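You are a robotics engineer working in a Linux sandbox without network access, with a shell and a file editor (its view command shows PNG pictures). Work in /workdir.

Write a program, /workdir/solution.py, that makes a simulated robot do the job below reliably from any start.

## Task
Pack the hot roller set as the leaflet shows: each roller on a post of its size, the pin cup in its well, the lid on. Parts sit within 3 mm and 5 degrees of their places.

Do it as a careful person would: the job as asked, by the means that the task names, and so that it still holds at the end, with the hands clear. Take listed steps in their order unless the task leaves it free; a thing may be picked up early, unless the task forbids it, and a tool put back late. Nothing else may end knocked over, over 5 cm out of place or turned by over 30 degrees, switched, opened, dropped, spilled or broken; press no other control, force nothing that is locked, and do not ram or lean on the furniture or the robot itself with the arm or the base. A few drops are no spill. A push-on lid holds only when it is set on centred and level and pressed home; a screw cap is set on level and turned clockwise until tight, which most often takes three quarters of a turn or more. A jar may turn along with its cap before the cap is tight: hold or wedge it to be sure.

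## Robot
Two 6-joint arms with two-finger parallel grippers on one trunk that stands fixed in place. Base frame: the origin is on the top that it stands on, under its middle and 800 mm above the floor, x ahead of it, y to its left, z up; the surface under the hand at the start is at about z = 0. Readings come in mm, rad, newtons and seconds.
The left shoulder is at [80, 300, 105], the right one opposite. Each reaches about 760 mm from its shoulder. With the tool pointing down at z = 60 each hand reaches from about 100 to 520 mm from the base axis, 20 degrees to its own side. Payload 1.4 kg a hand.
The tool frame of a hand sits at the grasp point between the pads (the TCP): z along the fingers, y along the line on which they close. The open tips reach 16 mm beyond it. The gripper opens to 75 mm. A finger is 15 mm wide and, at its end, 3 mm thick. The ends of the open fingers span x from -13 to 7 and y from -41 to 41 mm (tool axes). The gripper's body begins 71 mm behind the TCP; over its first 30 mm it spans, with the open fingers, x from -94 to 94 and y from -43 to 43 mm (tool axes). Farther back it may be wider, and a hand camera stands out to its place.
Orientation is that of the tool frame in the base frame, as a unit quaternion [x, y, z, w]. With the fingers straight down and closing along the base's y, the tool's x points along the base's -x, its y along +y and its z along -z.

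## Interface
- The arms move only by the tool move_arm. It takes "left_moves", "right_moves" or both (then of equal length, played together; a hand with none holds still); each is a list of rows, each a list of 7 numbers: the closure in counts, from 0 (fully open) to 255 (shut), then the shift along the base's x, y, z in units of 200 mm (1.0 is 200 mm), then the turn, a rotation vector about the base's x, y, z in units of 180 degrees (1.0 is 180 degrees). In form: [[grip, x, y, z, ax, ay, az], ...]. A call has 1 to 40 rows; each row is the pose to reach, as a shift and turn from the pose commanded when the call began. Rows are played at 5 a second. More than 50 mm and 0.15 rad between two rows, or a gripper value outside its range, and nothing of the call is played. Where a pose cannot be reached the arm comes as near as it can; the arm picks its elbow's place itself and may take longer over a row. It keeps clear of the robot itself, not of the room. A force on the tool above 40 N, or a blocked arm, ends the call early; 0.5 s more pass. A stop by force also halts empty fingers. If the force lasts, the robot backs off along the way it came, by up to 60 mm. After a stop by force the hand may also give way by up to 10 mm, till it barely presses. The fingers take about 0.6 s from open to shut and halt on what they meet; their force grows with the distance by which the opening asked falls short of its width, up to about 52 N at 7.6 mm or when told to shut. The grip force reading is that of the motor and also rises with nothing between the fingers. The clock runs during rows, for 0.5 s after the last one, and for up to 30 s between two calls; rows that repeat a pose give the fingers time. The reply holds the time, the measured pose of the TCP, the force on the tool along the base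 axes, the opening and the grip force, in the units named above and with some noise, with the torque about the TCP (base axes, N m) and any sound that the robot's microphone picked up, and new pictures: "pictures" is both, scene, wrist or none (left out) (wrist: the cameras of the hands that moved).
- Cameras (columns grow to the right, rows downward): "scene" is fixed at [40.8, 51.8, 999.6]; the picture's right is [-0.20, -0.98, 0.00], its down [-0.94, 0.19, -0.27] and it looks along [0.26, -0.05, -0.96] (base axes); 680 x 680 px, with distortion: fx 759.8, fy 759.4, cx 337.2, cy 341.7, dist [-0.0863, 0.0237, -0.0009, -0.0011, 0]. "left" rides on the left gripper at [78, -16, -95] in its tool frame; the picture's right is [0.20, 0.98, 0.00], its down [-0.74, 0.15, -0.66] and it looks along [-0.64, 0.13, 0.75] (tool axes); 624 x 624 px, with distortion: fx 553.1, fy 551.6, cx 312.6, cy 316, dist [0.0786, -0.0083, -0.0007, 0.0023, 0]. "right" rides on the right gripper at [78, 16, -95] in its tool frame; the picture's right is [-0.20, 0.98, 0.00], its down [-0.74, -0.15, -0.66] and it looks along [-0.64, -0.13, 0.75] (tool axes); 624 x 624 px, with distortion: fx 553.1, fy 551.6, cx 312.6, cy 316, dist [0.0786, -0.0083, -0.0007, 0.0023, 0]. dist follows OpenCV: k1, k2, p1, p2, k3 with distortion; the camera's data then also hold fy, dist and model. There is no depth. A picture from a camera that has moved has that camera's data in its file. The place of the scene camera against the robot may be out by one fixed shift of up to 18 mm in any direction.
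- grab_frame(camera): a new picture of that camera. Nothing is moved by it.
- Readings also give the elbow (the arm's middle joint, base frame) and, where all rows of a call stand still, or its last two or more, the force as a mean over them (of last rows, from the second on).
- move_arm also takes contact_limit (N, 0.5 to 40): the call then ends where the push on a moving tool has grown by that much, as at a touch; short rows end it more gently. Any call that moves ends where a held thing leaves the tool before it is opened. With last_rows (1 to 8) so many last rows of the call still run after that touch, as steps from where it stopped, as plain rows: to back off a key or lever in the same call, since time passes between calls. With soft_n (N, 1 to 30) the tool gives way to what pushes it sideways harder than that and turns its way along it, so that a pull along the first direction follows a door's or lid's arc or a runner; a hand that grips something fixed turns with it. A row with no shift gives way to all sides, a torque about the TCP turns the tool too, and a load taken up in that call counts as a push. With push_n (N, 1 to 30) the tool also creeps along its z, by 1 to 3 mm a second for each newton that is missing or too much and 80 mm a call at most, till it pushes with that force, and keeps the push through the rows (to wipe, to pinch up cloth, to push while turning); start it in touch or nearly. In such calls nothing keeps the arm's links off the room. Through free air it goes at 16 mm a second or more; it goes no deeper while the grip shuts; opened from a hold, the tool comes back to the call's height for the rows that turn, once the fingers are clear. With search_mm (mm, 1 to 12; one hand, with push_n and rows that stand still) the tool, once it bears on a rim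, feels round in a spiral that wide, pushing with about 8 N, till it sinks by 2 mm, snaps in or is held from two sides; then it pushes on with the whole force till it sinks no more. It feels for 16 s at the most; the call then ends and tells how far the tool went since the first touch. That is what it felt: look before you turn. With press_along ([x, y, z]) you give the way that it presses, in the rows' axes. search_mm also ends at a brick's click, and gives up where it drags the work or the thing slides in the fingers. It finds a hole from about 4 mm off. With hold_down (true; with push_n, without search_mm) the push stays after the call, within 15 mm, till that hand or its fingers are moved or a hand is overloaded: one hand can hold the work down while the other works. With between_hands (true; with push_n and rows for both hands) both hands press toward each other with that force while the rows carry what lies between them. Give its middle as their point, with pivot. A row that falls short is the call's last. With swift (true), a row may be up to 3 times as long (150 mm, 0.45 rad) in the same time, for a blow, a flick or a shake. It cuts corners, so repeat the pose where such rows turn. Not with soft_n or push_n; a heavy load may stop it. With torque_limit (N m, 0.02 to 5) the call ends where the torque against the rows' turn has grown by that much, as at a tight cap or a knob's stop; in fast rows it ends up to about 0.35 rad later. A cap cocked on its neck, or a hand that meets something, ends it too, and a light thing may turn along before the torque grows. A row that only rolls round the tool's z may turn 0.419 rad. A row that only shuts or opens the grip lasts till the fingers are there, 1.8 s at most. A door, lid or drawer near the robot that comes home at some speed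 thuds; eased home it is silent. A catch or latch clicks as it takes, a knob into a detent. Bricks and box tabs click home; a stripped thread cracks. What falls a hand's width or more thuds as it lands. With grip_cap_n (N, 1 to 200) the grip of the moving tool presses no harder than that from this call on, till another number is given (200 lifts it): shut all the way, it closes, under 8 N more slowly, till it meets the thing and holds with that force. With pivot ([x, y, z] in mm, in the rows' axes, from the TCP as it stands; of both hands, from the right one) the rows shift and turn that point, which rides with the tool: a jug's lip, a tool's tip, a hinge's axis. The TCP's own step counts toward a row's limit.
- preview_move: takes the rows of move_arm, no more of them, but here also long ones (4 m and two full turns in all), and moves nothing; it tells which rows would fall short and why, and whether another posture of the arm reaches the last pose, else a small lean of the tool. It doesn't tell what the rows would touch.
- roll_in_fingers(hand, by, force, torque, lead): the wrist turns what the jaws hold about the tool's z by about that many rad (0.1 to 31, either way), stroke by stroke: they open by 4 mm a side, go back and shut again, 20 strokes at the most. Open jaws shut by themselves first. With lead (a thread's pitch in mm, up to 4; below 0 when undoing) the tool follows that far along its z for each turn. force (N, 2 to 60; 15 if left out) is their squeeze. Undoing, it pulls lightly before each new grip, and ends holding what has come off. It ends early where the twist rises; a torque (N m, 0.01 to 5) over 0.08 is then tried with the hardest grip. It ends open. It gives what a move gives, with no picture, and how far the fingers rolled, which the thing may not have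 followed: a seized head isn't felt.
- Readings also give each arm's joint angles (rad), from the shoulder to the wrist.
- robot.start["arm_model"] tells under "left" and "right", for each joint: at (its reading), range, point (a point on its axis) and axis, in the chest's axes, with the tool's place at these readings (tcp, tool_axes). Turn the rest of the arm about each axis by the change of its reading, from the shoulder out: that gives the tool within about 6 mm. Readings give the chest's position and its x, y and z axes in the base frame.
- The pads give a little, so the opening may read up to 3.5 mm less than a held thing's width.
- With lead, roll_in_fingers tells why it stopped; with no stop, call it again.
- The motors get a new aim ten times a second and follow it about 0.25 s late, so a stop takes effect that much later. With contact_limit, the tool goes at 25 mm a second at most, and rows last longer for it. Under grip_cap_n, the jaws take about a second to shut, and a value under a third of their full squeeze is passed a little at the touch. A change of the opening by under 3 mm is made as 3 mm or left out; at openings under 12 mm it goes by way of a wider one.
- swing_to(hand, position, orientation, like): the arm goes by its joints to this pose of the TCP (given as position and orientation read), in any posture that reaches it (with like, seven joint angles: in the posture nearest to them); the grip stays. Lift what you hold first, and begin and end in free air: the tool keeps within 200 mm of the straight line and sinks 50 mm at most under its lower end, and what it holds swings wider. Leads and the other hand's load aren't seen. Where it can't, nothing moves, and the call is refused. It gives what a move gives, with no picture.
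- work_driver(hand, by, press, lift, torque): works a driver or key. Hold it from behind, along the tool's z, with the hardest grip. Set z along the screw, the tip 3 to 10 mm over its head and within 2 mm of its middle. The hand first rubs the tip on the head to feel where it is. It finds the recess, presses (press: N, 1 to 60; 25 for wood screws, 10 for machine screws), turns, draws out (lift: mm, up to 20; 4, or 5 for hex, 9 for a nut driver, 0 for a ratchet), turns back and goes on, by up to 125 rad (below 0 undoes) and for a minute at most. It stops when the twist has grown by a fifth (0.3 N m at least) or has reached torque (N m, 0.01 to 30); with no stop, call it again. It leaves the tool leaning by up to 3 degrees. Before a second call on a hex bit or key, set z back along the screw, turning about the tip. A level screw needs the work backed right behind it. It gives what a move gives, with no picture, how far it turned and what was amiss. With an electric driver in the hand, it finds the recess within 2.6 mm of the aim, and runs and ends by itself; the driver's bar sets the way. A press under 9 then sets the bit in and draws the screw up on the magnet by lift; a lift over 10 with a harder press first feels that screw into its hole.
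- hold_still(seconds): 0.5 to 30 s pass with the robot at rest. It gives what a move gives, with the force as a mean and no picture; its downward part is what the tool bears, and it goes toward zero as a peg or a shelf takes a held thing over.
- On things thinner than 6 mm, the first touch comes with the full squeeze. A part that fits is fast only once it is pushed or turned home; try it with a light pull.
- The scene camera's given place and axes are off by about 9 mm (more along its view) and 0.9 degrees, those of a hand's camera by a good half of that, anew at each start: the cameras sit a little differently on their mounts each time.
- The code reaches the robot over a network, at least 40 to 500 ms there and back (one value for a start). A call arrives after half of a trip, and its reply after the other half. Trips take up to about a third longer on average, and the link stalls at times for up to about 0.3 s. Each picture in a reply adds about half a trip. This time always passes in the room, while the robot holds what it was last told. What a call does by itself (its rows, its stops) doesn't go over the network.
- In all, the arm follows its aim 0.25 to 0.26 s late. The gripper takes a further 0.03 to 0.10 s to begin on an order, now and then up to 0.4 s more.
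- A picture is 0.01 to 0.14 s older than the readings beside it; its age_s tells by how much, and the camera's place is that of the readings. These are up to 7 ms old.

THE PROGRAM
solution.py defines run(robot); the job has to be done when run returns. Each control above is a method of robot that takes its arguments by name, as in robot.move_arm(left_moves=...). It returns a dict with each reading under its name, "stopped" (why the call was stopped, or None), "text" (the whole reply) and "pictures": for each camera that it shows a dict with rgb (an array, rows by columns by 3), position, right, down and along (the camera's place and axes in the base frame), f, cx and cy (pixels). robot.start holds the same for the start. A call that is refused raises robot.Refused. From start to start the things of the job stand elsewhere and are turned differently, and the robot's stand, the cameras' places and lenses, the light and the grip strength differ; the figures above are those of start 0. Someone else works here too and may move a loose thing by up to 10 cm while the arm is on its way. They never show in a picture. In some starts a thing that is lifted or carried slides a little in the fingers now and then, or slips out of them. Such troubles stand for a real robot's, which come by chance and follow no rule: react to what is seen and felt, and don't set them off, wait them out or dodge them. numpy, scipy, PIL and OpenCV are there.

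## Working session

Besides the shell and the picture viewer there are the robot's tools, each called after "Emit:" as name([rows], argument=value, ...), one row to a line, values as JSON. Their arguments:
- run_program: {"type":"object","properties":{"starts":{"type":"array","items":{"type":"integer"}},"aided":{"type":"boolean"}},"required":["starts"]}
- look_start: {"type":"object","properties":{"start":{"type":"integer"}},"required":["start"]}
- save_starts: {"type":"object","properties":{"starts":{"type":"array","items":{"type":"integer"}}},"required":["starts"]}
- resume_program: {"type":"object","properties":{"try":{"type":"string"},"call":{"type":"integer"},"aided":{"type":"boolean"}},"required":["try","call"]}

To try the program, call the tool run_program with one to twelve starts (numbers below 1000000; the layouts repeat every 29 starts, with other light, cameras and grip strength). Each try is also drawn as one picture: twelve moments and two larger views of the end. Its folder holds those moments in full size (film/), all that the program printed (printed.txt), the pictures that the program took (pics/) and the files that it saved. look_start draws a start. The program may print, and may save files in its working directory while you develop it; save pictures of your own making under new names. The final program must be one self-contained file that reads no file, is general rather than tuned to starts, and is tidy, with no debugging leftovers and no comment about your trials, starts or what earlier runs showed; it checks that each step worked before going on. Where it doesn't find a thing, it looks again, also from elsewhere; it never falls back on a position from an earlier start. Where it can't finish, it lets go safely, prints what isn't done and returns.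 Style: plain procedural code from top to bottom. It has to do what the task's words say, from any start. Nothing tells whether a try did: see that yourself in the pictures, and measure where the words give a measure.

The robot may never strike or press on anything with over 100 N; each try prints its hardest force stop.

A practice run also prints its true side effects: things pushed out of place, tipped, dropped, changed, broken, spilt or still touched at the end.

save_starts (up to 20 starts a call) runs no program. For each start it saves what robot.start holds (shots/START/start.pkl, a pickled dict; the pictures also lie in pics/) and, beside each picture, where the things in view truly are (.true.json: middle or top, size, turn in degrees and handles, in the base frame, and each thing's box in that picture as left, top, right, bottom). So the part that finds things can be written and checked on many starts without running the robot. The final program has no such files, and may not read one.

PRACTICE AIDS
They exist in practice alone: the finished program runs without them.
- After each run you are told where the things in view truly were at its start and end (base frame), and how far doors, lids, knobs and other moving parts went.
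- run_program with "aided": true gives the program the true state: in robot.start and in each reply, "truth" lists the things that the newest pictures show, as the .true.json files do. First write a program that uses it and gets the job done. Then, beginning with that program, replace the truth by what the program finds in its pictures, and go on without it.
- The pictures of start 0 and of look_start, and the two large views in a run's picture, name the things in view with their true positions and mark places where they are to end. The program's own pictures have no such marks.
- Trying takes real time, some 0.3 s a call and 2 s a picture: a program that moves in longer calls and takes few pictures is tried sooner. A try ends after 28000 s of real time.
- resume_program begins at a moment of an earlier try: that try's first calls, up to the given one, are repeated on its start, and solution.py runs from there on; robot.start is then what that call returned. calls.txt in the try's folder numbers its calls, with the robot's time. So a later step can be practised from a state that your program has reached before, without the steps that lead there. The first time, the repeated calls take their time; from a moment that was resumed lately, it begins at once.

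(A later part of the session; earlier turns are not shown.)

```bash
cd /workdir/dev; cat p2.py | sed -n 1,400p
```

```text
# ---------------------------------------------------------------------------- finding and following things

LEAST_SUPPORT = {"mat": 0.5, **dict.fromkeys(HANDS, 0.68)}
GOOD_PART = 95
CASE_ALLOWANCES = ((0.2, 0.05), (4, 1.5))
LID_CORNERS = np.array([(x, y, 0) for x in (1, -1) for y in (1, -1)]) * (*LID_HALF, 0)
LID_EDGES = np.vstack(box_edges((0, 0, LID_HEIGHT / 2), (*LID_HALF, LID_HEIGHT / 2), 40)
                      + rim(0, HANDLE_TOP, HANDLE_HALF, 10))
LID_SKIN = np.float32(np.vstack([
    patch([(x, y, LID_HEIGHT) for x in range(-100, 101, 40) for y in range(-60, 61, 40)], UP, TINTED),
    *walls(LID_HALF, [20, 60], 41, TINTED), *walls(HANDLE_HALF, [99], 20, SALMON)]))


def is_true(view, name, match):
    """Whether a fit is good enough.  Colours count only for rollers and the cup, loose on the table or in glare."""
    if match is None or match.weakest < 0.38:
        return False
    if view.dazzled and name in THINGS:
        return match.support > 0.45 and (match.colour or 0) > 0.55
    by_colour = name in (*ROLLERS, "cup") and not S.frames[name].parent and match.colour is not None
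    return match.support > LEAST_SUPPORT.get(name, 0.55) and not (by_colour and match.colour < 0.25)


def is_sure(name, match):
    """Whether a fit is good enough for a thing that was not expected.  Good edges make up for the lid's faint tint."""
    if match is None or match.count <= (130 if name == "lid" and name in S.origins else 50) or match.weakest < 0.38:
        return False
    support, colour = (0.66, 1.05 - match.support) if name == "lid" else (0.6, 0.5)
    return match.support > support and (match.colour or 0) > colour


def allow(name, shift, turn):
    """Allow that a thing has moved: between the pads, over the table, leaning across the mat's edge, or any way."""
    frame, T = S.frames[name], where(name)
    if frame.parent in HANDS:
        loosen(name, shift * np.array([1, 0.4, 1]), turn * np.array([0.4, 1, 0.4]), inverse(frame.pose))
    elif frame.parent is None:
        on_edge = name not in ("case", "mat", "lid") and abs(beyond_mat(T[None, :3, 3])[0]) < 40
        height, lean = min(shift, 3) * (0.8 if on_edge else 0.12), min(turn, 6 * DEG) * (1 if on_edge else 0.05)
        middle = carry(T, np.array([[0, 0, ROLLER_HEIGHT / 2 * is_lying(name)]]))[0]
        loosen(name, (shift, shift, height), (lean, lean, turn), inverse(T) @ pose(middle))
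    else:
        loosen(name, shift, turn)


def lay(name, T, shift, turn):
    """Note a thing as resting at T: on the table, or a raised lid on the case."""
    parent = "case" if name == "lid" and T[2, 3] > MAT_HEIGHT + 8 else None
    set_frame(name, parent, inverse(where(parent)) @ T, 0, 0)
    allow(name, shift, turn)


def follow(view, name, *allowances):
    """Correct the filter by one thing, allowing it ever more (shift, turn); a wider fit has to be clearly better.

    Gives True where it was seen, False where it is not in its place, None where too little of that is in sight.
    """
    before, chosen, best, verdict, to_beat = S.cov, S.cov, None, None, 0
    for shift, turn in allowances or [(0, 0)]:
        S.cov = before.copy()
        allow(name, shift, turn * DEG)
        match = fit(view, name)
        verdict = False if match and match.count > GOOD_PART else verdict
        if is_true(view, name, match) and match.support > to_beat:
            chosen, best, to_beat = S.cov, match, match.support + 0.1
        if name == "case":
            # A sliver of the case fits in many places: only a good part that does not fit can show a shift.
            if best or verdict is None:
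                break
            to_beat = match.support + 0.1
    S.cov = chosen
    if best is None:
        return verdict
    correct(view.camera, name, best)
    return True


def see_fingers(view, hand):
    """Learn how a hand's camera sits on its mount, from the fingers in its picture."""
    arm = S.arms[hand]
    arm.fingers_seen = arm.fingers_seen or bool(follow(view, hand))


def camera_for(hand, name):
    """The camera that can watch a hand's work on a thing."""
    return "scene" if hand in S.dazzled and name == "lid" else hand


def picture(camera):
    return new_view(camera, S.robot.grab_frame(camera=camera)["pictures"][camera])


def at_rest():
    return [name for name in THINGS if name in S.frames and S.frames[name].parent not in HANDS]


def look(camera, skip=None):
    """Take a picture and set its camera by the things at rest, slivers last.  Notes what it shows of each."""
    view = picture(camera)
    if camera in HANDS and not held_by(camera):
        see_fingers(view, camera)

    def lacking(name):
        seen = relation(view.camera, name)[0]
        return max(GOOD_PART - len(edges_in_sight(view, name, seen, blockers(view, name))[0]), 0)

    names = ["case"] if view.dazzled else sorted(at_rest(), key=lacking)
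    view.shows = {name: follow(view, name, *CASE_ALLOWANCES * (name == "case")) for name in names if name != skip}
    return view


def beyond_mat(points):
    """How far points lie outside the mat's edge; below zero on the mat."""
    if "mat" not in S.frames:
        return np.full(len(points), -100.0)
    return (np.abs(carry(inverse(where("mat")), points)[:, :2]) - MAT_HALF).max(1)


def table_spots(step, border=0):
    """A grid of points on the table and the mat."""
    x, y = np.meshgrid(*(np.arange(low - border, high + border + 1, step) for low, high in (TABLE_X, TABLE_Y)))
    spots = np.c_[x.ravel(), y.ravel(), 0 * x.ravel()].astype(float)
    spots[:, 2] = MAT_HEIGHT * (beyond_mat(spots) < 0)
    return spots


def stances(kind):
    """The ways a thing can rest, each with a step round the vertical and a colour found at some height."""
    if kind in SIZES:
        radius, colour = FLANGE_RADIUS[kind], ROLLER_COLOUR[kind]
        lying = pose((-ROLLER_HEIGHT / 2, 0, radius), (0, 90 * DEG, 0))
        return [(np.eye(4), [0], colour, ROLLER_HEIGHT), (lying, range(0, 360, 15), colour, radius)]
    if kind == "cup":
        return [(np.eye(4), range(0, 180, 10), PURPLE, CUP_HEIGHT - 5)]
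    if kind == "lid":
        return [(np.eye(4), range(0, 180, 4), TINTED, LID_HEIGHT)]
    return [(np.eye(4), range(0, 180, 8), WHITE, PLATE_TOP)]


def guesses(view, kind):
    """Poses on the table or the case at which the picture has a thing's colours (and a lid's rim), the best first."""
    step = {"case": 9, "lid": 6}.get(kind, 3)
    spots, eye = table_spots(step, 40), where(view.camera)
    if "case" in S.frames and kind != "lid":
        spots[(np.abs(carry(inverse(where("case")), spots)[:, :2]) < PLATE_HALF).all(1), 2] += PLATE_TOP
    from_room = inverse(eye)
    blur = 0.4 * step * view.focal[0] * max(-eye[2, 2], 0.3) / eye[2, 3]
    maps, directions = (cv2.GaussianBlur(image, (0, 0), blur) for image in (view.colours, view.directions))
    found = []
    for stance, yaws, colour, height in stances(kind):
        chosen = spots[sample(maps, project(view, carry(from_room, spots + (0, 0, height))), colour) > 0.25]
        if not len(chosen):
            continue
        poses = np.array([pose(chosen, (0, 0, yaw * DEG)) @ stance for yaw in yaws])
        scores = np.array([colour_match(view, from_room @ batch, skin(kind), maps) for batch in poses])
        if kind == "lid":
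            edges = np.vstack(rim(0, LID_HEIGHT, LID_HALF, 20) + rim(0, HANDLE_TOP, HANDLE_HALF, 15))
            scores += 5 * np.array([edge_match(view, from_room @ batch, edges, directions) for batch in poses])
        best, scores = scores.argmax(0), scores.max(0)
        for _ in range(6):
            n = scores.argmax()
            if scores[n] < 0.4:
                break
            found.append((scores[n], poses[best[n], n]))
            scores[np.linalg.norm(chosen - chosen[n], axis=1) < 5 * step] = 0
    return [T for _, T in sorted(found, key=lambda item: -item[0])]


def lid_is_astray():
    """Whether the lid has been in a hand, and may now lie anyhow on the case."""
    return "lid" in S.origins and "lid" not in S.frames


def lid_is_on_case():
    return "lid" in S.frames and S.frames["lid"].parent == "case"


def lid_scores(view, poses, blur):
    """For each pose, how well the lid covers the picture's tint, and how well its edges and its handle suit."""
    pixels = np.stack(np.meshgrid(*(np.arange(4, size, 8) for size in view.size)), -1)
    rays = np.dstack([(pixels - view.centre) / view.focal, 1 + 0 * pixels[..., 0]])
    behind = hidden(600 * rays.reshape(-1, 3), np.concatenate(list(map(arm_solids, HANDS))) @ where(view.camera), 3)
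    shown = cv2.resize(1 - np.float32(behind).reshape(rays.shape[:2]), view.size)[..., None]
    colours, directions = (cv2.GaussianBlur(shown * image, (0, 0), blur)
                           for image in (view.colours - 0.5, view.directions))
    scores = []
    for batch in np.array_split(np.float32(inverse(where(view.camera)) @ poses), len(poses) // 3000 + 1):
        points, normals = carry(batch, LID_SKIN[:, :3]), LID_SKIN[:, 3:6] @ np.swapaxes(batch[:, :3, :3], 1, 2)
        facing = np.maximum(-(normals * unit(points)).sum(2), 0)
        cover = (facing * sample(colours, project(view, points), LID_SKIN[:, 6].astype(int))).sum(1)
        scores.append(cover / 12 + 3 * edge_match(view, batch, LID_EDGES, directions))
    return np.concatenate(scores)


def askew_guesses(view, count=150000):
    """Poses in which the lid may have come down on the case, by ever finer random draws."""
    spots = table_spots(8) + (0, 0, 90)
    spots = spots[np.linalg.norm((spots - where("case")[:3, 3])[:, :2], axis=1) < 270]
    pixels = project(view, carry(inverse(where(view.camera)), spots))
    spots = spots[sample(cv2.GaussianBlur(view.colours, (0, 0), 12), pixels, TINTED) > 0.6]
    if not len(spots):
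        return []
    side, tilt, yaw, lift = S.rng.uniform((0, 0, 0, -110), (2 * np.pi, 1, np.pi, 110), (count, 4)).T
    middle = pose(UP * LID_HEIGHT / 2)
    poses = pose(S.rng.choice(spots, count)) @ about("z", side) @ about("x", tilt) @ about("z", yaw) @ inverse(middle)
    poses[:, 2, 3] += MAT_HEIGHT + np.maximum(lift, 0) * (1 - tilt) - carry(poses, LID_CORNERS)[..., 2].min(1)
    for blur, keep in ((14, 1000), (11, 500), (8, 250), (6, 120), (4, 60), (3, 30), (2, 10)):
        poses = poses[carry(poses, LID_CORNERS)[..., 2].min(1) > MAT_HEIGHT - 12]
        best = poses[np.argsort(-lid_scores(view, poses, blur))[:keep]]
        parents = np.repeat(best, 20000 // keep, 0)
        steps = blur * np.repeat([0.5, 0.28 * DEG], 3) * S.rng.normal(size=(len(parents), 6))
        poses = np.vstack([best, parents @ middle @ from_twist(steps) @ inverse(middle)])
    return [best[0]]


def is_taken(name, T):
    """Whether a thing at T would stand in another one."""
    here = (kind_of(name), T)
    others = [(kind_of(other), where(other)) for other in THINGS
              if other in S.frames and other not in (name, "mat") and S.frames[other].parent != name]
    return any(gaps(carry(A, BULK[a]), placed(OBSTACLES[b], B)).min() < -3.5
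               for there in others for (a, A), (b, B) in ((here, there), (there, here)))


def find(view, names):
    """Search a picture for things whose place is not known, and take the best fits that do not clash."""
    trials = []
    for kind in dict.fromkeys(kind_of(name) for name in names):
        name = next(name for name in names if kind_of(name) == kind)
        doubt = (8, 6 * DEG) if kind == "case" else (3, 7 * DEG)
        for T in guesses(view, kind) + (askew_guesses(view) if kind == "lid" and lid_is_astray() else []):
            for turned in (T, T @ about("z", np.pi))[:1 + (kind == "case")]:
                lay(name, turned, *doubt)
                match = fit(view, name)
                if is_sure(name, match):
                    trials.append((match.support + 0.5 * match.colour, kind, turned, match))
                del S.frames[name]
    for _, kind, T, match in sorted(trials, key=lambda trial: -trial[0]):
        name = next((name for name in names if kind_of(name) == kind and name not in S.frames), None)
        if name and (kind == "lid" and lid_is_astray() or not is_taken(name, where(view.camera) @ match.pose)):
            lay(name, T, 60, 30 * DEG)
            S.ends_known.discard(name)
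            correct(view.camera, name, match)


def forget(name):
    """Give up a thing's place.  The search for it will begin there."""
    S.focus = where(name)[:3, 3] * (1, 1, 0)
    del S.frames[name]


def missing():
    return [name for name in THINGS if name not in S.frames and name != "mat"]


def seats(kind):
    """The places in the case for a kind of thing, in the case's frame."""
    if kind in SIZES:
        return [pose((POST_X[kind], y, PLATE_TOP)) for y in POST_Y]
    return [pose((0, WELL_Y, PLATE_TOP)) if kind == "cup" else pose((0, 0, LID_SEAT), (0, 0, 90 * DEG))]


def sits_in(name, seat):
    if name not in S.frames or S.frames[name].parent != "case" or (name == "lid" and not S.lid_pressed):
        return False
    miss = inverse(seat) @ S.frames[name].pose
    height, lean = (2.2, 1.3 * DEG) if name == "lid" else (3, 5 * DEG)
    return np.hypot(*miss[:2, 3]) < 4 and miss[2, 3] < height and miss[2, 2] > np.cos(lean)


def is_packed(name):
    return name in THINGS[2:] and any(sits_in(name, seat) for seat in seats(kind_of(name)))


def free_seats(kind):
    return [seat for seat in seats(kind) if not any(sits_in(name, seat) for name in THINGS if kind_of(name) == kind)]


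def find_seated(view, name):
    for seat in free_seats(kind_of(name)):
        set_frame(name, "case", seat, 1, 1 * DEG)
        match = fit(view, name)
        if is_sure(name, match):
            correct(view.camera, name, match)
            return
        del S.frames[name]


def find_case(view):
    """Check the case against a picture, and search that for it where it is not in its place."""
    known = S.frames.get("case")
    if known is None or follow(view, "case", *CASE_ALLOWANCES) is False:
        S.frames.pop("case", None)
        find(view, ["case"])
        if known and "case" not in S.frames:
            lay("case", known.pose, 3, 1 * DEG)
    if "case" in S.frames and "mat" not in S.frames:
        lay("mat", where("case"), 3, 0.5 * DEG)
        if not follow(view, "mat", (5, 1), (20, 3), (50, 6)):
            del S.frames["mat"]


def take_stock(view, strict=False):
    """Check the things at rest against a picture, and search it for those that are not in their places.

    A thing that is found nowhere else keeps its place, unless it is loose and the check is strict.
    """
    find_case(view)
    if "case" not in S.frames:
        return
    astray, covered = {}, lid_is_astray() or lid_is_on_case()
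    for name in at_rest()[1:]:
        packed = is_packed(name)
        if name == "mat" or (packed and covered):
            follow(view, name)
        elif follow(view, name, *([] if packed else [(1, 1), (5, 5)])) is False:
            if packed or not strict:
                astray[name] = S.frames[name]
            forget(name)
    find(view, missing())
    for name in missing():
        if name in astray:
            set_frame(name, astray[name].parent, astray[name].pose, 1.5, 1 * DEG)
        elif kind_of(name) in map(kind_of, S.origins):
            find_seated(view, name)


# ---------------------------------------------------------------------------- room to move

def bulk(kind):
    """Points on a thing's outside."""
    if kind in SIZES:
        return np.vstack([ring(0, 0, z, FLANGE_RADIUS[kind], 8) for z in (0, 20, 41, 62)]
                         + [ring(0, 0, z, 0, 1) for z in (0, 31, 62)])[:, :3]
    half, top = {"cup": (CUP_HALF, CUP_HEIGHT), "lid": (LID_HALF, LID_HEIGHT), "case": ((85, 125), 36)}[kind]
    edges = box_edges((0, 0, top / 2), (*half, top / 2), top / 4)
    return np.vstack(edges)[:, :3]


def hand_points(width):
    """Points on the outside of a hand, in the tool frame."""
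    corners = finger_corners(width)
    corners[:, 0, :, 2] = 15
    fingers = [corners[:, n] + share * (corners[:, n + 1] - corners[:, n])
               for n, count in ((0, 3), (1, 4)) for share in np.arange(count + n) / count]
    fingers = np.reshape(fingers, (-1, 4, 3))
    fingers = np.concatenate([fingers, (fingers[:, :2] + fingers[:, 2:]) / 2], 1).reshape(-1, 3)
    return np.vstack([fingers, HAND_BODY])


def gaps(points, planes):
    """How far each point is at least from all the solids; below zero inside one."""
    flat = np.c_[points.reshape(-1, 3), np.ones(points.size // 3)].T.astype(np.float32)
    nearest = np.min([(solid.astype(np.float32) @ flat).max(0) for solid in planes], 0)
    return nearest.reshape(points.shape[:-1])


def robot_body(*hands):
    """The solids of the camera's pole and of some arms' feet."""
    feet = [placed([column(62, 0, 230), block((36, 104), 0, 16)], pose(S.arms[hand].base)) for hand in hands]
    return np.concatenate([[column(52, 0, 30, *POLE[0, :2])], rod(*POLE, 60), *feet])


def obstacles(*without):
    """The solids in the room: the table, the robot's body, the leaflet behind the mat, the things at rest."""
    parts = [[block((2000, 2000), -100, 0)], robot_body(*HANDS)]
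    if "mat" in S.frames:
        behind = where("mat") if where("mat")[0, 0] > 0 else where("mat") @ about("z", np.pi)
        parts.append(placed([block((100, 260), -40, 290)], behind @ pose((162, 0, 0), (0, 0.3, 0)) @ pose((100, 0, 0))))
    parts += [placed(OBSTACLES[kind_of(name)], where(name)) for name in at_rest() if name not in without]
    return np.concatenate(parts)


def held_by(hand):
    return next((name for name in THINGS if name in S.frames and S.frames[name].parent == hand), None)


def grip_width(name, hold=None):
    """A thing's width between the pads, for a tool pose in its frame or else as it is held."""
    kind, hold = kind_of(name), inverse(S.frames[name].pose) if hold is None else hold
    if kind == "cup":
        return 2 * CUP_HALF[int(abs(hold[1, 1]) > 0.7)]
    if kind == "lid":
        return 2 * HANDLE_HALF[1]
    return ROLLER_HEIGHT if abs(hold[2, 1]) > 0.7 else 2 * FLANGE_RADIUS[kind]


def has_lost(hand):
    return held_by(hand) and S.arms[hand].width < grip_width(held_by(hand)) - 7


def moving_points(hand):
    """Points on a hand and on what it holds, in the tool frame."""
    points, name = hand_points(max(S.arms[hand].width, S.arms[hand].opening)), held_by(hand)
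    return np.vstack([points, carry(S.frames[name].pose, BULK[kind_of(name)])]) if name else points


POLE = np.array([(-25.0, 0, 30), (-150, 0, 470)])
```

```bash
cd /workdir/dev; cat p2.py | sed -n 400,740p; cat k3.py
```

```text
POLE = np.array([(-25.0, 0, 30), (-150, 0, 470)])
BULK = {kind: bulk(kind) for kind in (*SIZES, "cup", "lid", "case")}
OBSTACLES = {**SOLIDS, **{size: [column(FLANGE_RADIUS[size], 0, ROLLER_HEIGHT)] for size in SIZES}}
OBSTACLES["case"] = [block((85, 125), 0, 36), *SOLIDS["case"][1:3],
                     *(column(POST_RADIUS[size], 40, POST_TOP, x, y) for size, x in POST_X.items() for y in POST_Y)]
OBSTACLES["mat"] = [block(MAT_HALF, -MAT_HEIGHT, 0)]
HAND_SPHERES = np.array([(93, 0, -113, 54), (-20, 0, -83, 113), (0, 45, 0, 52), (0, -45, 0, 52)], float)
HAND_BODY = np.vstack([*box_edges((-44, 0, -82), (45, 60, 15), 25), *box_edges((78, 0, -95), (18, 34, 18), 25),
                       ring(-44, 0, -150, 45, 8), ring(-85, 0, -170, 40, 8)])[:, :3]


# ---------------------------------------------------------------------------- moving

def joints_now(hand):
    return true_joints(S.arms[hand], S.arms[hand].q)


def joints_for(hand, T):
    return backward(S.arms[hand], inverse(where(hand + " base")) @ T @ inverse(S.frames[hand].pose))


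def tools_at(hand, path):
    return where(hand + " base") @ forward(S.arms[hand], np.array(path))[0] @ S.frames[hand].pose


def from_link(points, a, b):
    """Distances of points from the stretch between a and b."""
    along = np.clip(((points - a) * (b - a)).sum(-1) / ((b - a) ** 2).sum(-1), 0, 1)
    return np.linalg.norm(points - a - along[..., None] * (b - a), axis=-1)


def leeway(hand, q):
    """How far an arm is from its joints' stops, from full stretch, from itself and from the pole; -1 out of reach."""
    arm = S.arms[hand]
    low = np.maximum(arm.limits[:, 0] + np.maximum(arm.offsets, 0), [-9, -9, 0.5, -9, -9, -9])
    high = arm.limits[:, 1] + np.minimum(arm.offsets, 0)
    tool, _, points = forward(arm, np.nan_to_num(q - arm.offsets))
    centres, shoulder, elbow = carry(tool, HAND_SPHERES[:, :3]), points[1, ..., None, :], points[2, ..., None, :]
    room = np.minimum(from_link(centres, shoulder, elbow), from_link(centres, shoulder, shoulder * (1, 1, 0)))
    inward = -np.sign(arm.base[1] * arm.axes[0, 2]) * q[..., :1]
    margins = np.concatenate([q - low, high - q, (room - HAND_SPHERES[:, 3]) / 130, 106 * DEG - inward], -1)
    return np.nan_to_num(margins.min(-1), nan=-1)


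def tool_pose(position, heading, pitch):
    """The tool with its fingers down, their tips swung forward by pitch, facing along heading."""
    return pose(position) @ about("z", heading) @ about("y", np.pi - pitch)


def heading_to(hand, point):
    return np.arctan2(*(np.asarray(point)[:2] - S.arms[hand].base[:2])[::-1])


def raised(T, height):
    return pose((0, 0, height)) @ T


def rows(hand, aims):
    """The rows that aim an arm at these joint readings, as a call's argument."""
    arm = S.arms[hand]
    first, tools = forward(arm, arm.aim)[0], forward(arm, np.array(aims))[0]
    table = np.c_[np.full(len(aims), 255 * (1 - arm.opening / FULL_OPENING)), (tools[:, :3, 3] - first[:3, 3]) / 200,
                  Rotation.from_matrix(tools[:, :3, :3] @ first[:3, :3].T).as_rotvec() / np.pi]
    return {hand + "_moves": table.tolist()}


def is_allowed(hand, goal):
    """Ask the robot whether its own body lets the tool go straight to a pose."""
    arm, path = S.arms[hand], straight(hand, goal, 10)
    aims = path + arm.q - joints_now(hand) + arm.sag
    return np.isfinite(path).all() and "fall short" not in S.robot.preview_move(**rows(hand, aims))["text"]


def play(hand, path, pressing=False, **options):
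    """Run through joint angles, one a row.

    A joint that is to move is aimed past its goal by its dead band.  All others, and at the end
    all joints unless pressing, are aimed at the middle of the band, where friction holds them still.
    """
    arm = S.arms[hand]
    last, way, aims = joints_now(hand), np.zeros(6), []
    shift = arm.q - last + arm.sag
    for q in path:
        moving = np.abs(q - last) > 0.03 * DEG
        way, last = np.where(moving, np.sign(q - last), way), np.where(moving, q, last)
        lash = np.where(way != 0, way * BACKLASH - arm.lash, 0)
        aims.append(last + shift + lash + way * DEAD_BAND)
    centred = aims[-1] - way * DEAD_BAND
    aims += [aims[-1], aims[-1] if pressing else centred]
    before, reply = arm.q, S.robot.move_arm(**rows(hand, aims), **options)
    take_readings(reply)
    arm.aim, arm.parked = aims[-1], None
    if reply["stopped"]:
        arm.aim = arm.q
        raise Setback(reply["stopped"])
    if "out of reach" in reply["text"]:
        arm.aim = arm.q + np.clip(aims[-1] - arm.q, -DEAD_BAND, DEAD_BAND)
        raise Setback("out of reach")
    if not pressing:
        if np.linalg.norm((where(hand) - tools_at(hand, last))[:3, 3]) > 16:
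            raise Setback(f"something is in the way of the {hand} hand")
        driven = (way != 0) & (np.abs(arm.q - before) > 0.15 * DEG)
        arm.sag = np.clip(arm.sag + 0.25 * driven * (centred - arm.sag - arm.q), -1.5 * DEG, 1.5 * DEG)
    if has_lost(hand):
        raise Setback(f"the {held_by(hand)} has left the fingers")


def between(hand, a, b, step):
    """Joint angles from a, left out, to b, so that the tool goes about `step` a row at most."""
    A, B = (forward(S.arms[hand], q)[0] for q in (a, b))
    way = max(np.linalg.norm(B[:3, 3] - A[:3, 3]), np.abs(b - a)[0] * np.hypot(*A[:2, 3]),
              np.abs(b - a)[0] * np.hypot(*B[:2, 3]), 330 * np.linalg.norm(to_twist(inverse(A) @ B)[3:]))
    return list(np.linspace(a, b, int(way / step) + 2)[1:])


def straight(hand, goal, step):
    """Joint angles along the straight line to a tool pose."""
    start = where(hand)
    twist = to_twist(inverse(start) @ goal)
    count = int(max(np.linalg.norm(twist[:3]), 200 * np.linalg.norm(twist[3:])) / step) + 1
    return joints_for(hand, start @ from_twist(np.linspace(0 * twist, twist, count + 1)[1:]))


def glide(hand, goal, step=8, **options):
    path = straight(hand, goal, step)
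    if leeway(hand, path).min() < 0:
        raise Setback("out of reach")
    play(hand, path, **options)


def settle(hand, goal, tolerance, point=None, levers=(30, 30, 30)):
    """Close in on a tool pose in free air, each time by those few joints that promise the least error.

    The error is taken at a point of the room, most of all across; turns count by their levers.
    """
    point = goal[:3, 3] if point is None else point
    weights = np.r_[1, 1, 0.3, levers]
    for _ in range(8):
        q = joints_now(hand)
        tools = tools_at(hand, q + np.vstack([np.zeros(6), 1e-3 * np.eye(6)]))
        errors = weights * np.array([to_twist(pose(-point) @ T @ inverse(goal) @ pose(point)) for T in tools])
        error, slopes = errors[0], (errors[1:] - errors[0]).T / 1e-3
        if np.linalg.norm(error) < tolerance:
            return
        options = []
        for chosen in (np.arange(1, 64)[:, None] >> np.arange(6)) & 1:
            step = -np.linalg.lstsq(slopes * chosen, error, rcond=1e-6)[0]
            left = np.linalg.norm(error + slopes @ step)
            options.append((left > 0.7 * tolerance, left ** 2 + np.sum((slopes * chosen * SCATTER) ** 2), step))
        play(hand, between(hand, q, q + min(options, key=lambda option: option[:2])[2], 8))


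def climb(hand, q, points, height):
    """Joint angles that take the points up to a height: straight up, then by the shoulder alone."""
    path = []
    T = tools_at(hand, [q])[0]
    while (lacking := height - carry(T, points)[:, 2].min()) > 1 and len(path) < 16:
        up = joints_for(hand, raised(T, min(lacking, 18)))
        q = up if leeway(hand, up) > 0.06 else q - (0, min(lacking, 18) / 450, 0, 0, 0, 0)
        T = tools_at(hand, [q])[0]
        path.append(q)
    return path


def safe_height():
    """A height above everything on the table.  A lid that is astray may lie on top of the rollers."""
    tops = [carry(where(name), BULK[kind_of(name)])[:, 2].max() + (HANDLE_TOP - LID_HEIGHT) * (name == "lid")
            for name in at_rest() if name != "mat"]
    return max([MAT_HEIGHT + HANDLE_TOP + (PLATE_TOP + ROLLER_HEIGHT) * lid_is_astray(), *tops]) + 16


def route(hand, goal):
    """Joint angles to a tool pose: directly where that is free, else up, over all things and down."""
    start, end = joints_now(hand), joints_for(hand, goal)
    points, solids_about, height = moving_points(hand), obstacles(), safe_height()

    def room(path):
        return gaps(carry(tools_at(hand, path), points), solids_about).min()

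    direct = between(hand, start, end, 8)
    if room(direct) > min(20, max(room([start, end]) - 1, 3)) and leeway(hand, np.array(direct)).min() > 0:
        return between(hand, start, end, 25)
    up, down = ([q, *climb(hand, q, points, height)] for q in (start, end))
    crossings = []
    for corner in (None, np.r_[up[-1][0], down[-1][1:]], np.r_[down[-1][0], up[-1][1:]]):
        stops = [up[-1], down[-1]] if corner is None else [up[-1], corner, down[-1]]
        way = [q for a, b in zip(stops, stops[1:]) for q in between(hand, a, b, 28)]
        crossings.append([[q, *climb(hand, q, points, height - 3)][-1] for q in way])
    return [*up[1:], *max(crossings, key=lambda way: min(room(way), 12)), *down[-2::-1]]


def travel(hand, goal):
    if leeway(hand, joints_for(hand, goal)) < 0:
        raise Setback("out of reach")
    path, rest = [joints_now(hand)], route(hand, goal)
    for q in rest:
        path += between(hand, path[-1], q, 33)
    for first in range(1, len(path), 30):
        play(hand, path[first:first + 30])


def grip(hand, opening, force=None):
    S.arms[hand].opening = min(opening, FULL_OPENING)
    options = {"grip_cap_n": force} if force else {}
    play(hand, [joints_now(hand)] * (5 if force else 1), **options)


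def park(hand, degrees=70):
    """Swing an arm away to its own side, with the upper arm upright."""
    arm = S.arms[hand]
    if arm.parked != degrees:
        heading = np.sign(arm.base[1]) * degrees * DEG
        travel(hand, tool_pose(arm.base + (310 * np.cos(heading), 310 * np.sin(heading), 180), heading, 15 * DEG))
        arm.parked = degrees


def other(hand):
    return HANDS[hand == "left"]


def viewpoint(hand, target, turn=0.0):
    """A tool pose from which the hand's camera sees a point, or None."""
    heading = heading_to(hand, target) + turn
    points, solids_about = moving_points(hand), obstacles()
    for pitch in np.array([10, 0, 20, -10, 30, -20, 40]) * DEG:
        for height in (190, 160):
            eye = carry(tool_pose((0, 0, height), heading, pitch), S.frames[hand + " camera"].pose[None, :3, 3])[0]
            back = (eye[2] - target[2]) * np.tan(pitch + 26 * DEG) * np.array([np.cos(heading), np.sin(heading)])
            T = tool_pose((*(target[:2] - back - eye[:2]), height), heading, pitch)
            if leeway(hand, joints_for(hand, T)) > 0.14 and gaps(carry(T, points), solids_about).min() > 25:
                return T
    return None


def overview(hand, target, side):
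    """A tool pose from which the hand's camera looks down on a point from about a side, and how awkward that is."""
    around, slant, spin, nearer = S.rng.uniform(0, (2 * np.pi, 1, 2 * np.pi, 100), (20000, 4)).T
    eyes = (pose(target) @ about("z", around) @ about("y", np.pi - slant) @ about("z", spin)
            @ pose(np.outer(nearer - 390, UP)) @ about("x", -12 * DEG))
    tools = eyes @ inverse(S.frames[hand + " camera"].pose)
    q = joints_for(hand, tools)
    cost = ((unit(eyes[:, :3, 3] - target) - unit(side)) ** 2).sum(1) / 0.3 ** 2 + (nearer / 35) ** 2
    cost += ((q[:, 4] - UPRIGHT[4]) / 0.6) ** 2 + (q[:, 5] / 1.6) ** 2
    fair = np.flatnonzero(leeway(hand, q) > 0.14)
    points, solids_about = moving_points(hand), obstacles()
    for n in fair[np.argsort(cost[fair])]:
        moved = carry(tools[n], points)
        over_table = moved[:, 2].min() > safe_height() and moved[:, 0].max() < TABLE_X[1]
        if over_table and gaps(moved, solids_about).min() > 30:
            return cost[n] + 2 * bool(S.arms[hand].parked), hand, tools[n]
    return np.inf, hand, None


def go_over(target, hands=HANDS, side=UP):
    """Bring the camera that gets there best over a point.  Gives its hand, or None."""
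    options = [overview(hand, target, side) for hand in hands if hand not in S.dazzled]
    _, hand, T = min(options, key=lambda option: option[0], default=(None,) * 3)
    if T is None:
        return None
    park(other(hand))
    travel(hand, T)
    if not held_by(hand) and S.arms[hand].opening < FULL_OPENING:
        grip(hand, FULL_OPENING)
    return hand


def look_down(target, hands=HANDS):
    """Take stock of what lies round a point.  Gives the picture, or None."""
    hand = go_over(target, hands)
    if hand is None:
        return None
    view = picture(hand)
    if not held_by(hand):
        see_fingers(view, hand)
    take_stock(view, strict=S.arms[hand].calibrated)
    return view


def sweep(done, hands=HANDS):
    """Look down on the table part by part, outward from the focus, until done() or all of it has been seen."""
    spots = table_spots(30) + (0, 0, 30)
    near = np.linalg.norm(spots[:, None] - spots, axis=2) < 110
    unseen = gaps(spots, obstacles(*THINGS)) > 0
    while unseen.any() and not done():
        worth = unseen * np.exp(-np.linalg.norm((spots - S.focus) * (1, 0.6, 0), axis=1) / 130)
        best = np.argmax((near @ worth) * unseen)
        view = look_down(spots[best], hands)
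        unseen[np.linalg.norm(spots - spots[best], axis=1) < 65] = False
        if view:
            points = carry(inverse(where(view.camera)), spots)
            inside = (np.abs(project(view, points) - view.size / 2) < 0.42 * view.size).all(1)
            arms = np.concatenate([arm_solids(hand) for hand in HANDS]) @ where(view.camera)
            unseen[inside & ~hidden(points, arms, 4)] = False
    return done()


def calibrate(hand):
    """Learn an arm's errors by looking at the case, in glare at the rollers, from three postures that differ much."""
    arm, marks = S.arms[hand], np.array([where(name)[:3, 3] for name in (ROLLERS if hand in S.dazzled else ["case"])])
    middle = min(marks, key=lambda mark: np.linalg.norm(marks - mark, axis=1).sum())
    park(other(hand))
    views = [viewpoint(hand, middle + (0, y, PLATE_TOP), turn * DEG) for y in (0, 80, -80) for turn in (0, 35, -35)]
    views, visited, seen = [T for T in views if T is not None], [], 0
    while views and seen < 3:
        apart = [min((np.linalg.norm(joints_for(hand, T) - q) for q in visited), default=0) for T in views]
        travel(hand, views.pop(int(np.argmax(apart))))
        visited.append(joints_now(hand))
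        shown = look(hand).shows["case"]
        if shown is False:
            doubt_arm(hand, 0.7)
        seen = 0 if shown is False else seen + bool(shown)
    if seen < 2 or not arm.fingers_seen:
        raise Setback(f"the {hand} hand's camera does not find the case and the fingers")
    arm.calibrated = True


def is_lying(name):
    return abs(where(name)[2, 2]) < 0.5


def tell_ends(name):
    """Look at both ends of a fallen roller.  The closed one is that which shows more of the roller's colour."""
    kind, upended = kind_of(name), pose((0, 0, ROLLER_HEIGHT), (np.pi, 0, 0))
    disc, shown = patch([ring(0, 0, ROLLER_HEIGHT, DISC_RADIUS[kind] / 2, 12)], UP, ROLLER_COLOUR[kind]), []
    for end in (np.eye(4), upended):
        T = where(name) @ end
        hand = go_over(T[:3, 3] + ROLLER_HEIGHT * T[:3, 2], side=T[:3, 2] + UP)
        view = hand and look(hand, skip=name)
        if view and follow(view, name, (1.5, 1.5), (7, 6)):
            seen = relation(view.camera, name)[0] @ end
            if unit(seen[:3, 3] + ROLLER_HEIGHT * seen[:3, 2]) @ seen[:3, 2] < -0.25:
                shown.append(colour_match(view, seen[None], disc, view.colours)[0])
                continue
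        shown.append(0.4)
    if shown[1] > shown[0]:
        lay(name, where(name) @ upended, 2, 2 * DEG)
    S.ends_known.add(name)
from sv import *
G=g['SimpleNamespace'](**g); S=G.S; DEG=G.DEG; pose=G.pose
np.set_printoptions(precision=2,suppress=True,linewidth=200)
load(sys.argv[1],int(sys.argv[2])); T=G.where('lid'); print(T, np.degrees(np.arccos(T[2,2])))
np.set_printoptions(precision=0)
pitch=np.arange(-40,41,10)*DEG
for h in G.HANDS:
  for roll in (0,12,-12,24,-24,36,-36):
    H=T@pose((0,0,100.5+abs(roll)/6),(roll*DEG,0,0))@G.about('z',np.array([0,np.pi]))[:,None]@G.tool_pose((0,0,0),0,pitch)
    q=G.joints_for(h,H); l=G.leeway(h,q); l2=G.leeway(h,G.joints_for(h,G.raised(H,40))); room=G.gaps(G.carry(H,G.hand_points(50)),G.obstacles('lid')).min(-1)
    k=np.unravel_index(np.minimum(l,l2).argmax(),l.shape)
    print(h,roll,'best',k,'leeway %.2f %.2f room %.0f'%(l[k],l2[k],room[k]),np.degrees(q[k]))
```

```bash
cd /workdir/runs; ls | tail -8; cat /workdir/dev/hook.py | head -80; cut -c1-220 049_start127/trace.txt | grep -v "look\|follow" | head -90
```

```text
047_start146
047_start147
047_start148
047_start149
047_start150
048_start127
049_start127
050_start132


# ---- development hook
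import pickle as _pk, time as _tm, traceback as _tb
_LOG, _TR = [], []
np.set_printoptions(precision=1, suppress=True, linewidth=200)
def _t(*a): _TR.append(f"[{len(_LOG)}] " + ' '.join(str(x) for x in a))
def _tw(T): v = to_twist(T); return np.r_[v[:3], np.degrees(v[3:])]
def _strip(r):
    d = {k: v for k, v in r.items() if k != 'pictures'}
    d['pictures'] = {c: {k: v for k, v in p.items() if k != 'rgb'} for c, p in (r.get('pictures') or {}).items()}
    return d
_SNAP = {}
def _snap(): return _pk.dumps({k: v for k, v in vars(S).items() if k != 'robot'})
class _Rob:
    def __init__(s, r): s.r = r; s.start = r.start; s.Refused = r.Refused
    def __getattr__(s, k):
        def f(**a):
            if k == 'grab_frame' or (_LOG and _LOG[-1][0] == 'grab_frame'): _SNAP[len(_LOG)] = _snap()
            r = getattr(s.r, k)(**a); _LOG.append((k, a, _strip(r)))
            if r.get('stopped'): _t('STOPPED', r['stopped'])
            for l in r['text'].split('\n'):
                if l and k != 'preview_move' and not l.startswith(('time_s', 'left_', 'right_', 'chest', 'taken', 'head pan')) and 'joints allow' not in l: _t('TEXT', l[:200])
            return r
        return f
def _wrap(name, show):
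    f = globals()[name]
    def g(*a, **k):
        try: r = f(*a, **k)
        except Setback as e:
            if not getattr(e, 'told', 0): _t('SETBACK in', name, e); e.told = 1
            raise
        show(r, *a, **k); return r
    globals()[name] = g
_FIT = []; _IN_STOCK = []
_ts = take_stock
def take_stock(*a, **k):
    _IN_STOCK.append(1); _ts(*a, **k); _IN_STOCK.clear()
_wrap('fit', lambda r, v, n: _FIT.append((n, r)))
def _m(n, m): return f"{n[0]}{n[-1]}:{m.count}/{m.support:.2f}/{m.weakest:.2f}/{-1 if m.colour is None else m.colour:.1f}".replace('0.', '.')
def _sh_look(v, cam, skip=None):
    _t('look', cam, 'ok', ' '.join(n[0] + n[-1] for n, s in v.shows.items() if s), 'BAD', ' '.join(_m(n, m) for n, m in dict(_FIT).items() if m and v.shows.get(n) is False))
_wrap('look', _sh_look)
def _sh_follow(r, v, n, *al):
    if al and n != 'case' and (r is False or not _IN_STOCK): _t('follow', n, r, _m(*_FIT[-1]) if _FIT[-1][1] else None, S.frames[n].parent, _tw(S.frames[n].pose) if S.frames[n].parent not in HANDS else _inhand(n))
def _inhand(n):
    T = S.frames[n].pose; z = T[:3, 2]
    return np.r_[T[:3, 3], np.degrees([np.arctan2(z[0], -z[2]), np.arcsin(z[1])]), np.degrees(np.arcsin(T[1, 0])) * (kind_of(n) not in SIZES)]
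_wrap('follow', _sh_follow)
def _last(h):
    r = next(r for k, a, r in reversed(_LOG) if h + '_force' in r); return f"F{np.array(r[h + '_force'])} w{r[h + '_gripper_width']} t{r['time_s']}"
def _err(h, g): T = where(h); return np.r_[T[:3, 3] - g[:3, 3], np.degrees(to_twist(inverse(g) @ T)[3:])]
_wrap('glide', lambda r, h, g, *a, **k: _t('  glide', 'PRESS' if k.get('pressing') else '', g[:3, 3], 'err', _err(h, g), _last(h)))
_wrap('travel', lambda r, h, g, *a, **k: _t('travel', h, g[:3, 3], 'err', _err(h, g), _last(h)))
def _sh_settle(r, h, g, tol, point=None, *a):
    p = g[:3, 3] if point is None else point
    _t('  settle', 'err', _tw(pose(-p) @ where(h) @ inverse(g) @ pose(p)), 'sag', np.degrees(S.arms[h].sag), _last(h))
_wrap('settle', _sh_settle)
_wrap('dip', lambda r, n, home, d: _t('  DIP', _tw(inverse(home) @ where(n)), _last(S.frames[n].parent)))
_wrap('grip', lambda r, h, *a, **k: _t('grip', a, _last(h)))
_wrap('plan', lambda j, n: _t('plan', n, None) if j is None else _t('plan', n, where(n)[:3, 3], j.hand, f'cost {j.cost:.1f} gap {j.gap} pitch {np.degrees(np.arccos(-j.hold[2, 2])):.0f}', None if j.stop_at is None else _tw(j.stop_at)))
_wrap('take_stock', lambda r, v, **k: _t('stock', v.camera, 'missing', ' '.join(n[0] + n[-1] for n in missing()), 'mat' in S.frames, 'packed', _np()))
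def _np(): return sum(is_packed(n) for n in THINGS[2:])
_wrap('find', lambda r, v, names: names and any(n in S.frames for n in names) and _t('find', v.camera, ' '.join(f"{n[0]}{n[-1]}{where(n)[:3, 3].round().astype(int).tolist()}{'LYING' * int(where(n)[2, 2] < .5)}".replace(' ', '') for n in names if n in S.frames)))
_wrap('tell_ends', lambda r, n: _t('ENDS', n, where(n)[:3, 2]))
_wrap('recover', lambda r: _t('RECOVERED'))
_wrap('get_bearings', lambda r: _t('SEARCHED'))
_wrap('look_over_case', lambda r, n: None)
_wrap('calibrate', lambda r, n: None)
_wrap('advance', lambda r, n: None)
for _n in ('take', 'seat', 'set_down'): _wrap(_n, lambda r, *a, _n=_n: _t('==', _n, getattr(a[0], 'name', a[0]), r, [held_by(h) for h in HANDS]))
_run = run
def run(robot):
    t = _tm.process_time()
    try: _run(_Rob(robot))
    except Exception: _t(_tb.format_exc()); print(_tb.format_exc()[-90:])
    finally:
        _t('packed', _np(), 'cpu', round(_tm.process_time() - t), {n: _tw(where(n)).round(1).tolist() for n in ('case', 'cup', 'lid') if n in S.frames})
        print('calls', len(_LOG), 'pics', sum(k == 'grab_frame' for k, a, r in _LOG), 'packed', _np(), 'setbacks', sum('SETBACK' in x for x in _TR))
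        open('trace.txt', 'w').write('\n'.join(_TR) + '\n'); _pk.dump((_strip(robot.start), _LOG), open('log.pkl', 'wb'))
[1] travel right [ 272.3 -175.7  255.2] err [ 0.6 -0.4  2.1 -0.6 -0.2 -0.3] F[-0.2  1.4 -0.1] w74.5 t664.1
[2] stock right camera missing  True packed 10
[2] plan lid [ 319.1 -413.5    4.8] right cost 3.3 gap 9 pitch 20 None
[3] travel right [ 319.  -413.2  145.3] err [-0.7  1.4 -2.3 -0.6  0.8  0.5] F[-0.5 -0.7 -0.7] w35.7 t672.4
[5]   settle err [ 0.9  1.3  3.   0.7  0.5 -0.3] sag [-0.2 -0.1  0.   0.1 -0.1 -0.2] F[-0.5 -0.7 -0.7] w35.7 t672.4
[6]   glide  [ 318.  -413.   105.3] err [-0.7  0.5  0.5 -0.  -0.1 -0.1] F[ 0.  -0.6 -1.1] w35.7 t676.6
[6]   settle err [-0.7  0.5  0.5  0.  -0.1  0.1] sag [-0.2 -0.  -0.   0.  -0.1 -0.2] F[ 0.  -0.6 -1.1] w35.7 t676.6
[7] grip (0, 45) F[0.  0.6 0.7] w17.8 t679.0
[8]   glide  [ 317.2 -412.7  130.7] err [-4.1  2.  -4.8 -0.5  1.1  0.2] F[ 1.9 -1.5 -1.5] w17.8 t681.3
[8] == take lid None [None, 'lid']
[9] DROP lid [  18.5 -173.2  129.2   -2.1   -3.1   33.1]
[10] grip (25.9,) F[-1.1 -0.1 -0.9] w25.9 t687.2
[12] SETBACK in grip the lid has left the fingers
[13] grip (8.0,) F[ 0.3 -0.5  1.1] w8.0 t693.0
[14] RECOVERED
[15] travel right [ 166.  -591.4  180. ] err [ 1.9  2.6 -1.2 -0.3  0.5 -0.3] F[-1.6  2.2 -2.1] w8.0 t702.9
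[16] find scene camera ld[327,-306,43]
[16] stock scene camera missing  True packed 10
[16] SEARCHED
[18] travel left [ 287.3 -196.5  272.6] err [ 1.6 -0.4 -0.   0.1 -0.3  0.3] F[ 0.   0.7 -0.7] w74.9 t722.9
[19] stock left camera missing  True packed 10
[19] plan lid [ 325.7 -304.1   47.7] right cost 53.6 gap 9 pitch 37 None
[19] plan lid [ 325.7 -304.1   47.7] right cost 53.6 gap 9 pitch 37 None
[21] travel left [166.  591.2 180. ] err [ 0.3 -1.9 -1.   0.2  0.1  0.2] F[-0.6 -0.4 -1.2] w74.9 t737.1
[22] travel right [ 356.4 -348.   175.1] err [-0.9 -0.4 -1.7  0.2  0.2  0. ] F[-3.6  1.7 -4.5] w50.0 t744.6
[24]   settle err [-1.  -1.6  3.6  0.7 -0.1  0.9] sag [-0.1  0.1 -0.4  0.1 -0.  -0. ] F[-3.6  1.7 -4.5] w50.0 t744.6
[25]   glide  [ 356.4 -346.3  135.6] err [ 2.4 -0.3  1.2 -0.2 -0.1 -0.1] F[ 0.7 -1.   1.3] w50.0 t749.1
[26]   settle err [0.4 0.3 1.2 0.2 0.2 0.6] sag [-0.1 -0.  -0.2  0.1  0.  -0.1] F[ 0.9 -0.9  2.4] w50.0 t750.7
[27] grip (0, 45) F[ 0.1  0.2 -0.3] w20.3 t753.1
[28]   glide  [ 356.8 -346.   161.8] err [-2.5  0.8 -4.7 -0.5  0.6  0.7] F[-0.2  0.1 -2.6] w17.8 t755.3
[28] == take lid None [None, 'lid']
[30] travel right [ 318.5 -412.8  133.4] err [-9.4  3.7 -5.3 -0.9  2.1  0.7] F[ 0.1 -0.8 -1.9] w17.8 t763.6
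[32]   glide  [ 318.5 -412.8  114.4] err [-4.6  3.8  5.2 -0.9  0.8  0.4] F[-0.6 -1.1  7.2] w17.8 t767.3
[33]   glide PRESS [ 318.5 -412.8  106.9] err [-4.1  0.6  9.5 -0.  -0.1  0.6] F[-5.4 -0.1 11.7] w18.5 t769.7
[34] grip (24.9,) F[ 1.3 -1.6  0.1] w24.5 t771.3
[35] == set_down lid None [None, None]
[36] travel right [ 275.7 -153.4  248.9] err [ 5.  -1.5 -1.4 -0.9 -0.4 -0.5] F[ 0.5 -0.5  0.1] w24.5 t780.6
[37] grip (75.0,) F[0.8 0.1 1. ] w74.9 t782.2
[38] stock right camera missing  True packed 10
[38] plan lid [ 316.8 -416.6    4.8] right cost 6.2 gap 9 pitch 35 None
[39] travel right [ 316.7 -416.3  145.3] err [ 0.9 -1.6 -0.2  0.3 -0.   0.1] F[-0.9  0.5 -1.7] w36.4 t789.9
[41]   settle err [-0.2 -2.   3.9 -0.2 -0.  -0.4] sag [-0.  -0.1 -0.2 -0.4 -0.  -0.1] F[-0.9  0.5 -1.7] w36.4 t789.9
[42]   glide  [ 317.4 -416.1  105.5] err [ 1.7 -1.6  1.1  0.2 -0.4 -0.1] F[-1.3 -0.9 -0.6] w36.4 t794.2
[50]   settle err [ 1.9 -1.1  1.1 -0.2 -0.4  0. ] sag [-0.  -0.1 -0.2 -0.3  0.  -0.1] F[ 0.1 -0.1 -1.1] w36.4 t807.2
[51] grip (0, 45) F[-0.6 -2.4  1.3] w17.8 t809.7
[52]   glide  [ 319.4 -417.   131.7] err [-3.3  2.3 -5.2 -0.5  1.1  0.3] F[-1.7 -0.5 -4.1] w17.8 t812.0
[52] == take lid None [None, 'lid']
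[53] DROP lid [  28.3 -107.4  117.3   -0.7    2.7   57.6]
[54] grip (25.9,) F[-0.3 -0.5  0.3] w25.5 t818.7
[56] SETBACK in grip the lid has left the fingers
[57] grip (8.0,) F[ 0.5 -0.8  1.8] w8.0 t824.2
[58] RECOVERED
[59] travel right [ 166.  -591.4  180. ] err [ 2.1  0.9 -1.1 -0.4  0.3 -0.3] F[-0.3 -0.1  0.5] w8.0 t834.4
[60] find scene camera ld[350,-217,61]
[60] stock scene camera missing  True packed 10
[60] SEARCHED
[62] travel left [ 310.4 -126.6  303.1] err [ 0.5  1.3 -0.2 -0.  -0.3  0.2] F[-4.9  5.3 -5.7] w74.9 t853.5
[63] stock left camera missing  True packed 10
[63] plan lid [ 348.6 -216.7   64.5] right cost 37.9 gap 9 pitch 23 None
[63] plan lid [ 348.6 -216.7   64.5] right cost 37.9 gap 9 pitch 23 None
[65] travel left [166.  591.2 180. ] err [ 1.9  0.6  1.2  0.6 -0.5 -0. ] F[0.7 1.2 1. ] w74.9 t867.4
[67] travel right [ 367.2 -257.6  196.7] err [-0.2  0.9 -3.5 -0.4  0.4  0.2] F[-0.1  0.5 -0.6] w39.9 t878.2
[69]   settle err [0.3 1.4 1.5 0.2 0.4 0.2] sag [-0.1 -0.  -0.3  0.2 -0.  -0.1] F[-0.1  0.5 -0.6] w39.9 t878.2
[70]   glide  [ 367.5 -257.6  156.6] err [-0.9  0.4  0.7  0.1 -0.2  0.1] F[-1.   0.  -1.5] w39.9 t882.7
[70]   settle err [-0.9  0.4  0.7  0.1 -0.1 -0.1] sag [-0.1  0.  -0.3  0.2 -0.  -0.1] F[-1.   0.  -1.5] w39.9 t882.7
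[71] grip (0, 45) F[-1.8 -0.4  0. ] w20.3 t885.1
[72]   glide  [ 366.  -257.   182.3] err [-9.   0.8 -6.2 -2.1  1.4  1.8] F[-3.1  1.5 -4.9] w17.8 t887.4
[72] == take lid None [None, 'lid']
[75] travel right [ 316.8 -415.9  134.8] err [ 1.5 -0.2 -0.6  0.1  0.  -0. ] F[ 1.3 -1.1 -0.8] w17.8 t899.8
[77]   glide  [ 316.8 -415.9  115.7] err [ 0.4  0.3 -0.4 -0.1  0.1  0.1] F[ 1.3 -0.3 -1.2] w17.8 t903.6
[78]   glide PRESS [ 316.8 -415.9  108.2] err [ 0.6  0.1  1.6  0.1 -0.2 -0.1] F[3.5 0.7 0.8] w17.8 t905.6
[79] grip (24.9,) F[ 1.8  0.8 -0.4] w24.8 t907.2
[80] == set_down lid None [None, None]
[81] travel right [ 264.2 -167.8  254.3] err [ 1.  -0.9  3.5 -1.5 -0.1 -0.9] F[-0.1 -0.2  0.4] w24.8 t916.2
[82] grip (75.0,) F[ 0.  -0.6  0. ] w74.9 t917.8
[83] stock right camera missing  True packed 10
[83] plan lid [ 318.7 -415.8    5.1] right cost 13.3 gap 9 pitch 20 None
[84] travel right [ 318.8 -415.7  145.6] err [ 0.9  0.6 -0.1 -0.2 -0.2  0.2] F[ 0.1  0.9 -0.3] w35.7 t927.0
[87]   settle err [0.8 0.7 1.4 0.5 1.1 0.1] sag [-0.1 -0.1 -0.5  0.1  0.  -0.2] F[-1.3  1.2 -1.8] w35.7 t930.9
[88]   glide  [ 317.5 -415.9  105.5] err [ 1.8  0.1  2.5  0.2 -0.3 -0.3] F[0.3 0.7 0.1] w35.7 t933.4
[89]   settle err [ 0.4 -0.3  0.1 -0.1  0.4  0.8] sag [-0.1 -0.1 -0.4  0.1  0.  -0.2] F[ 2.5 -0.5  1.2] w35.7 t935.1
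[90] grip (0, 45) F[ 0.7 -0.1  0.4] w17.8 t937.5
[91]   glide  [ 317.9 -416.2  130.6] err [-2.3  1.2 -3.5 -0.4  0.7  0.1] F[-3.1  2.3 -5. ] w17.8 t939.6
[91] == take lid None [None, 'lid']
[92] DROP lid [ 10.3 -47.7 141.7  -3.7  -9.7  75.7]
[93] grip (25.9,) F[0.6 0.4 0.7] w25.9 t947.3
[95] SETBACK in grip the lid has left the fingers
[96] grip (8.0,) F[ 0.6 -0.3  0.4] w8.0 t953.0
[97] RECOVERED
[99] travel right [ 166.  -591.4  180. ] err [ 0.5 -0.2 -0.7 -0.1  0.3 -0.3] F[ 1.5 -0.6  1. ] w8.0 t966.8
```

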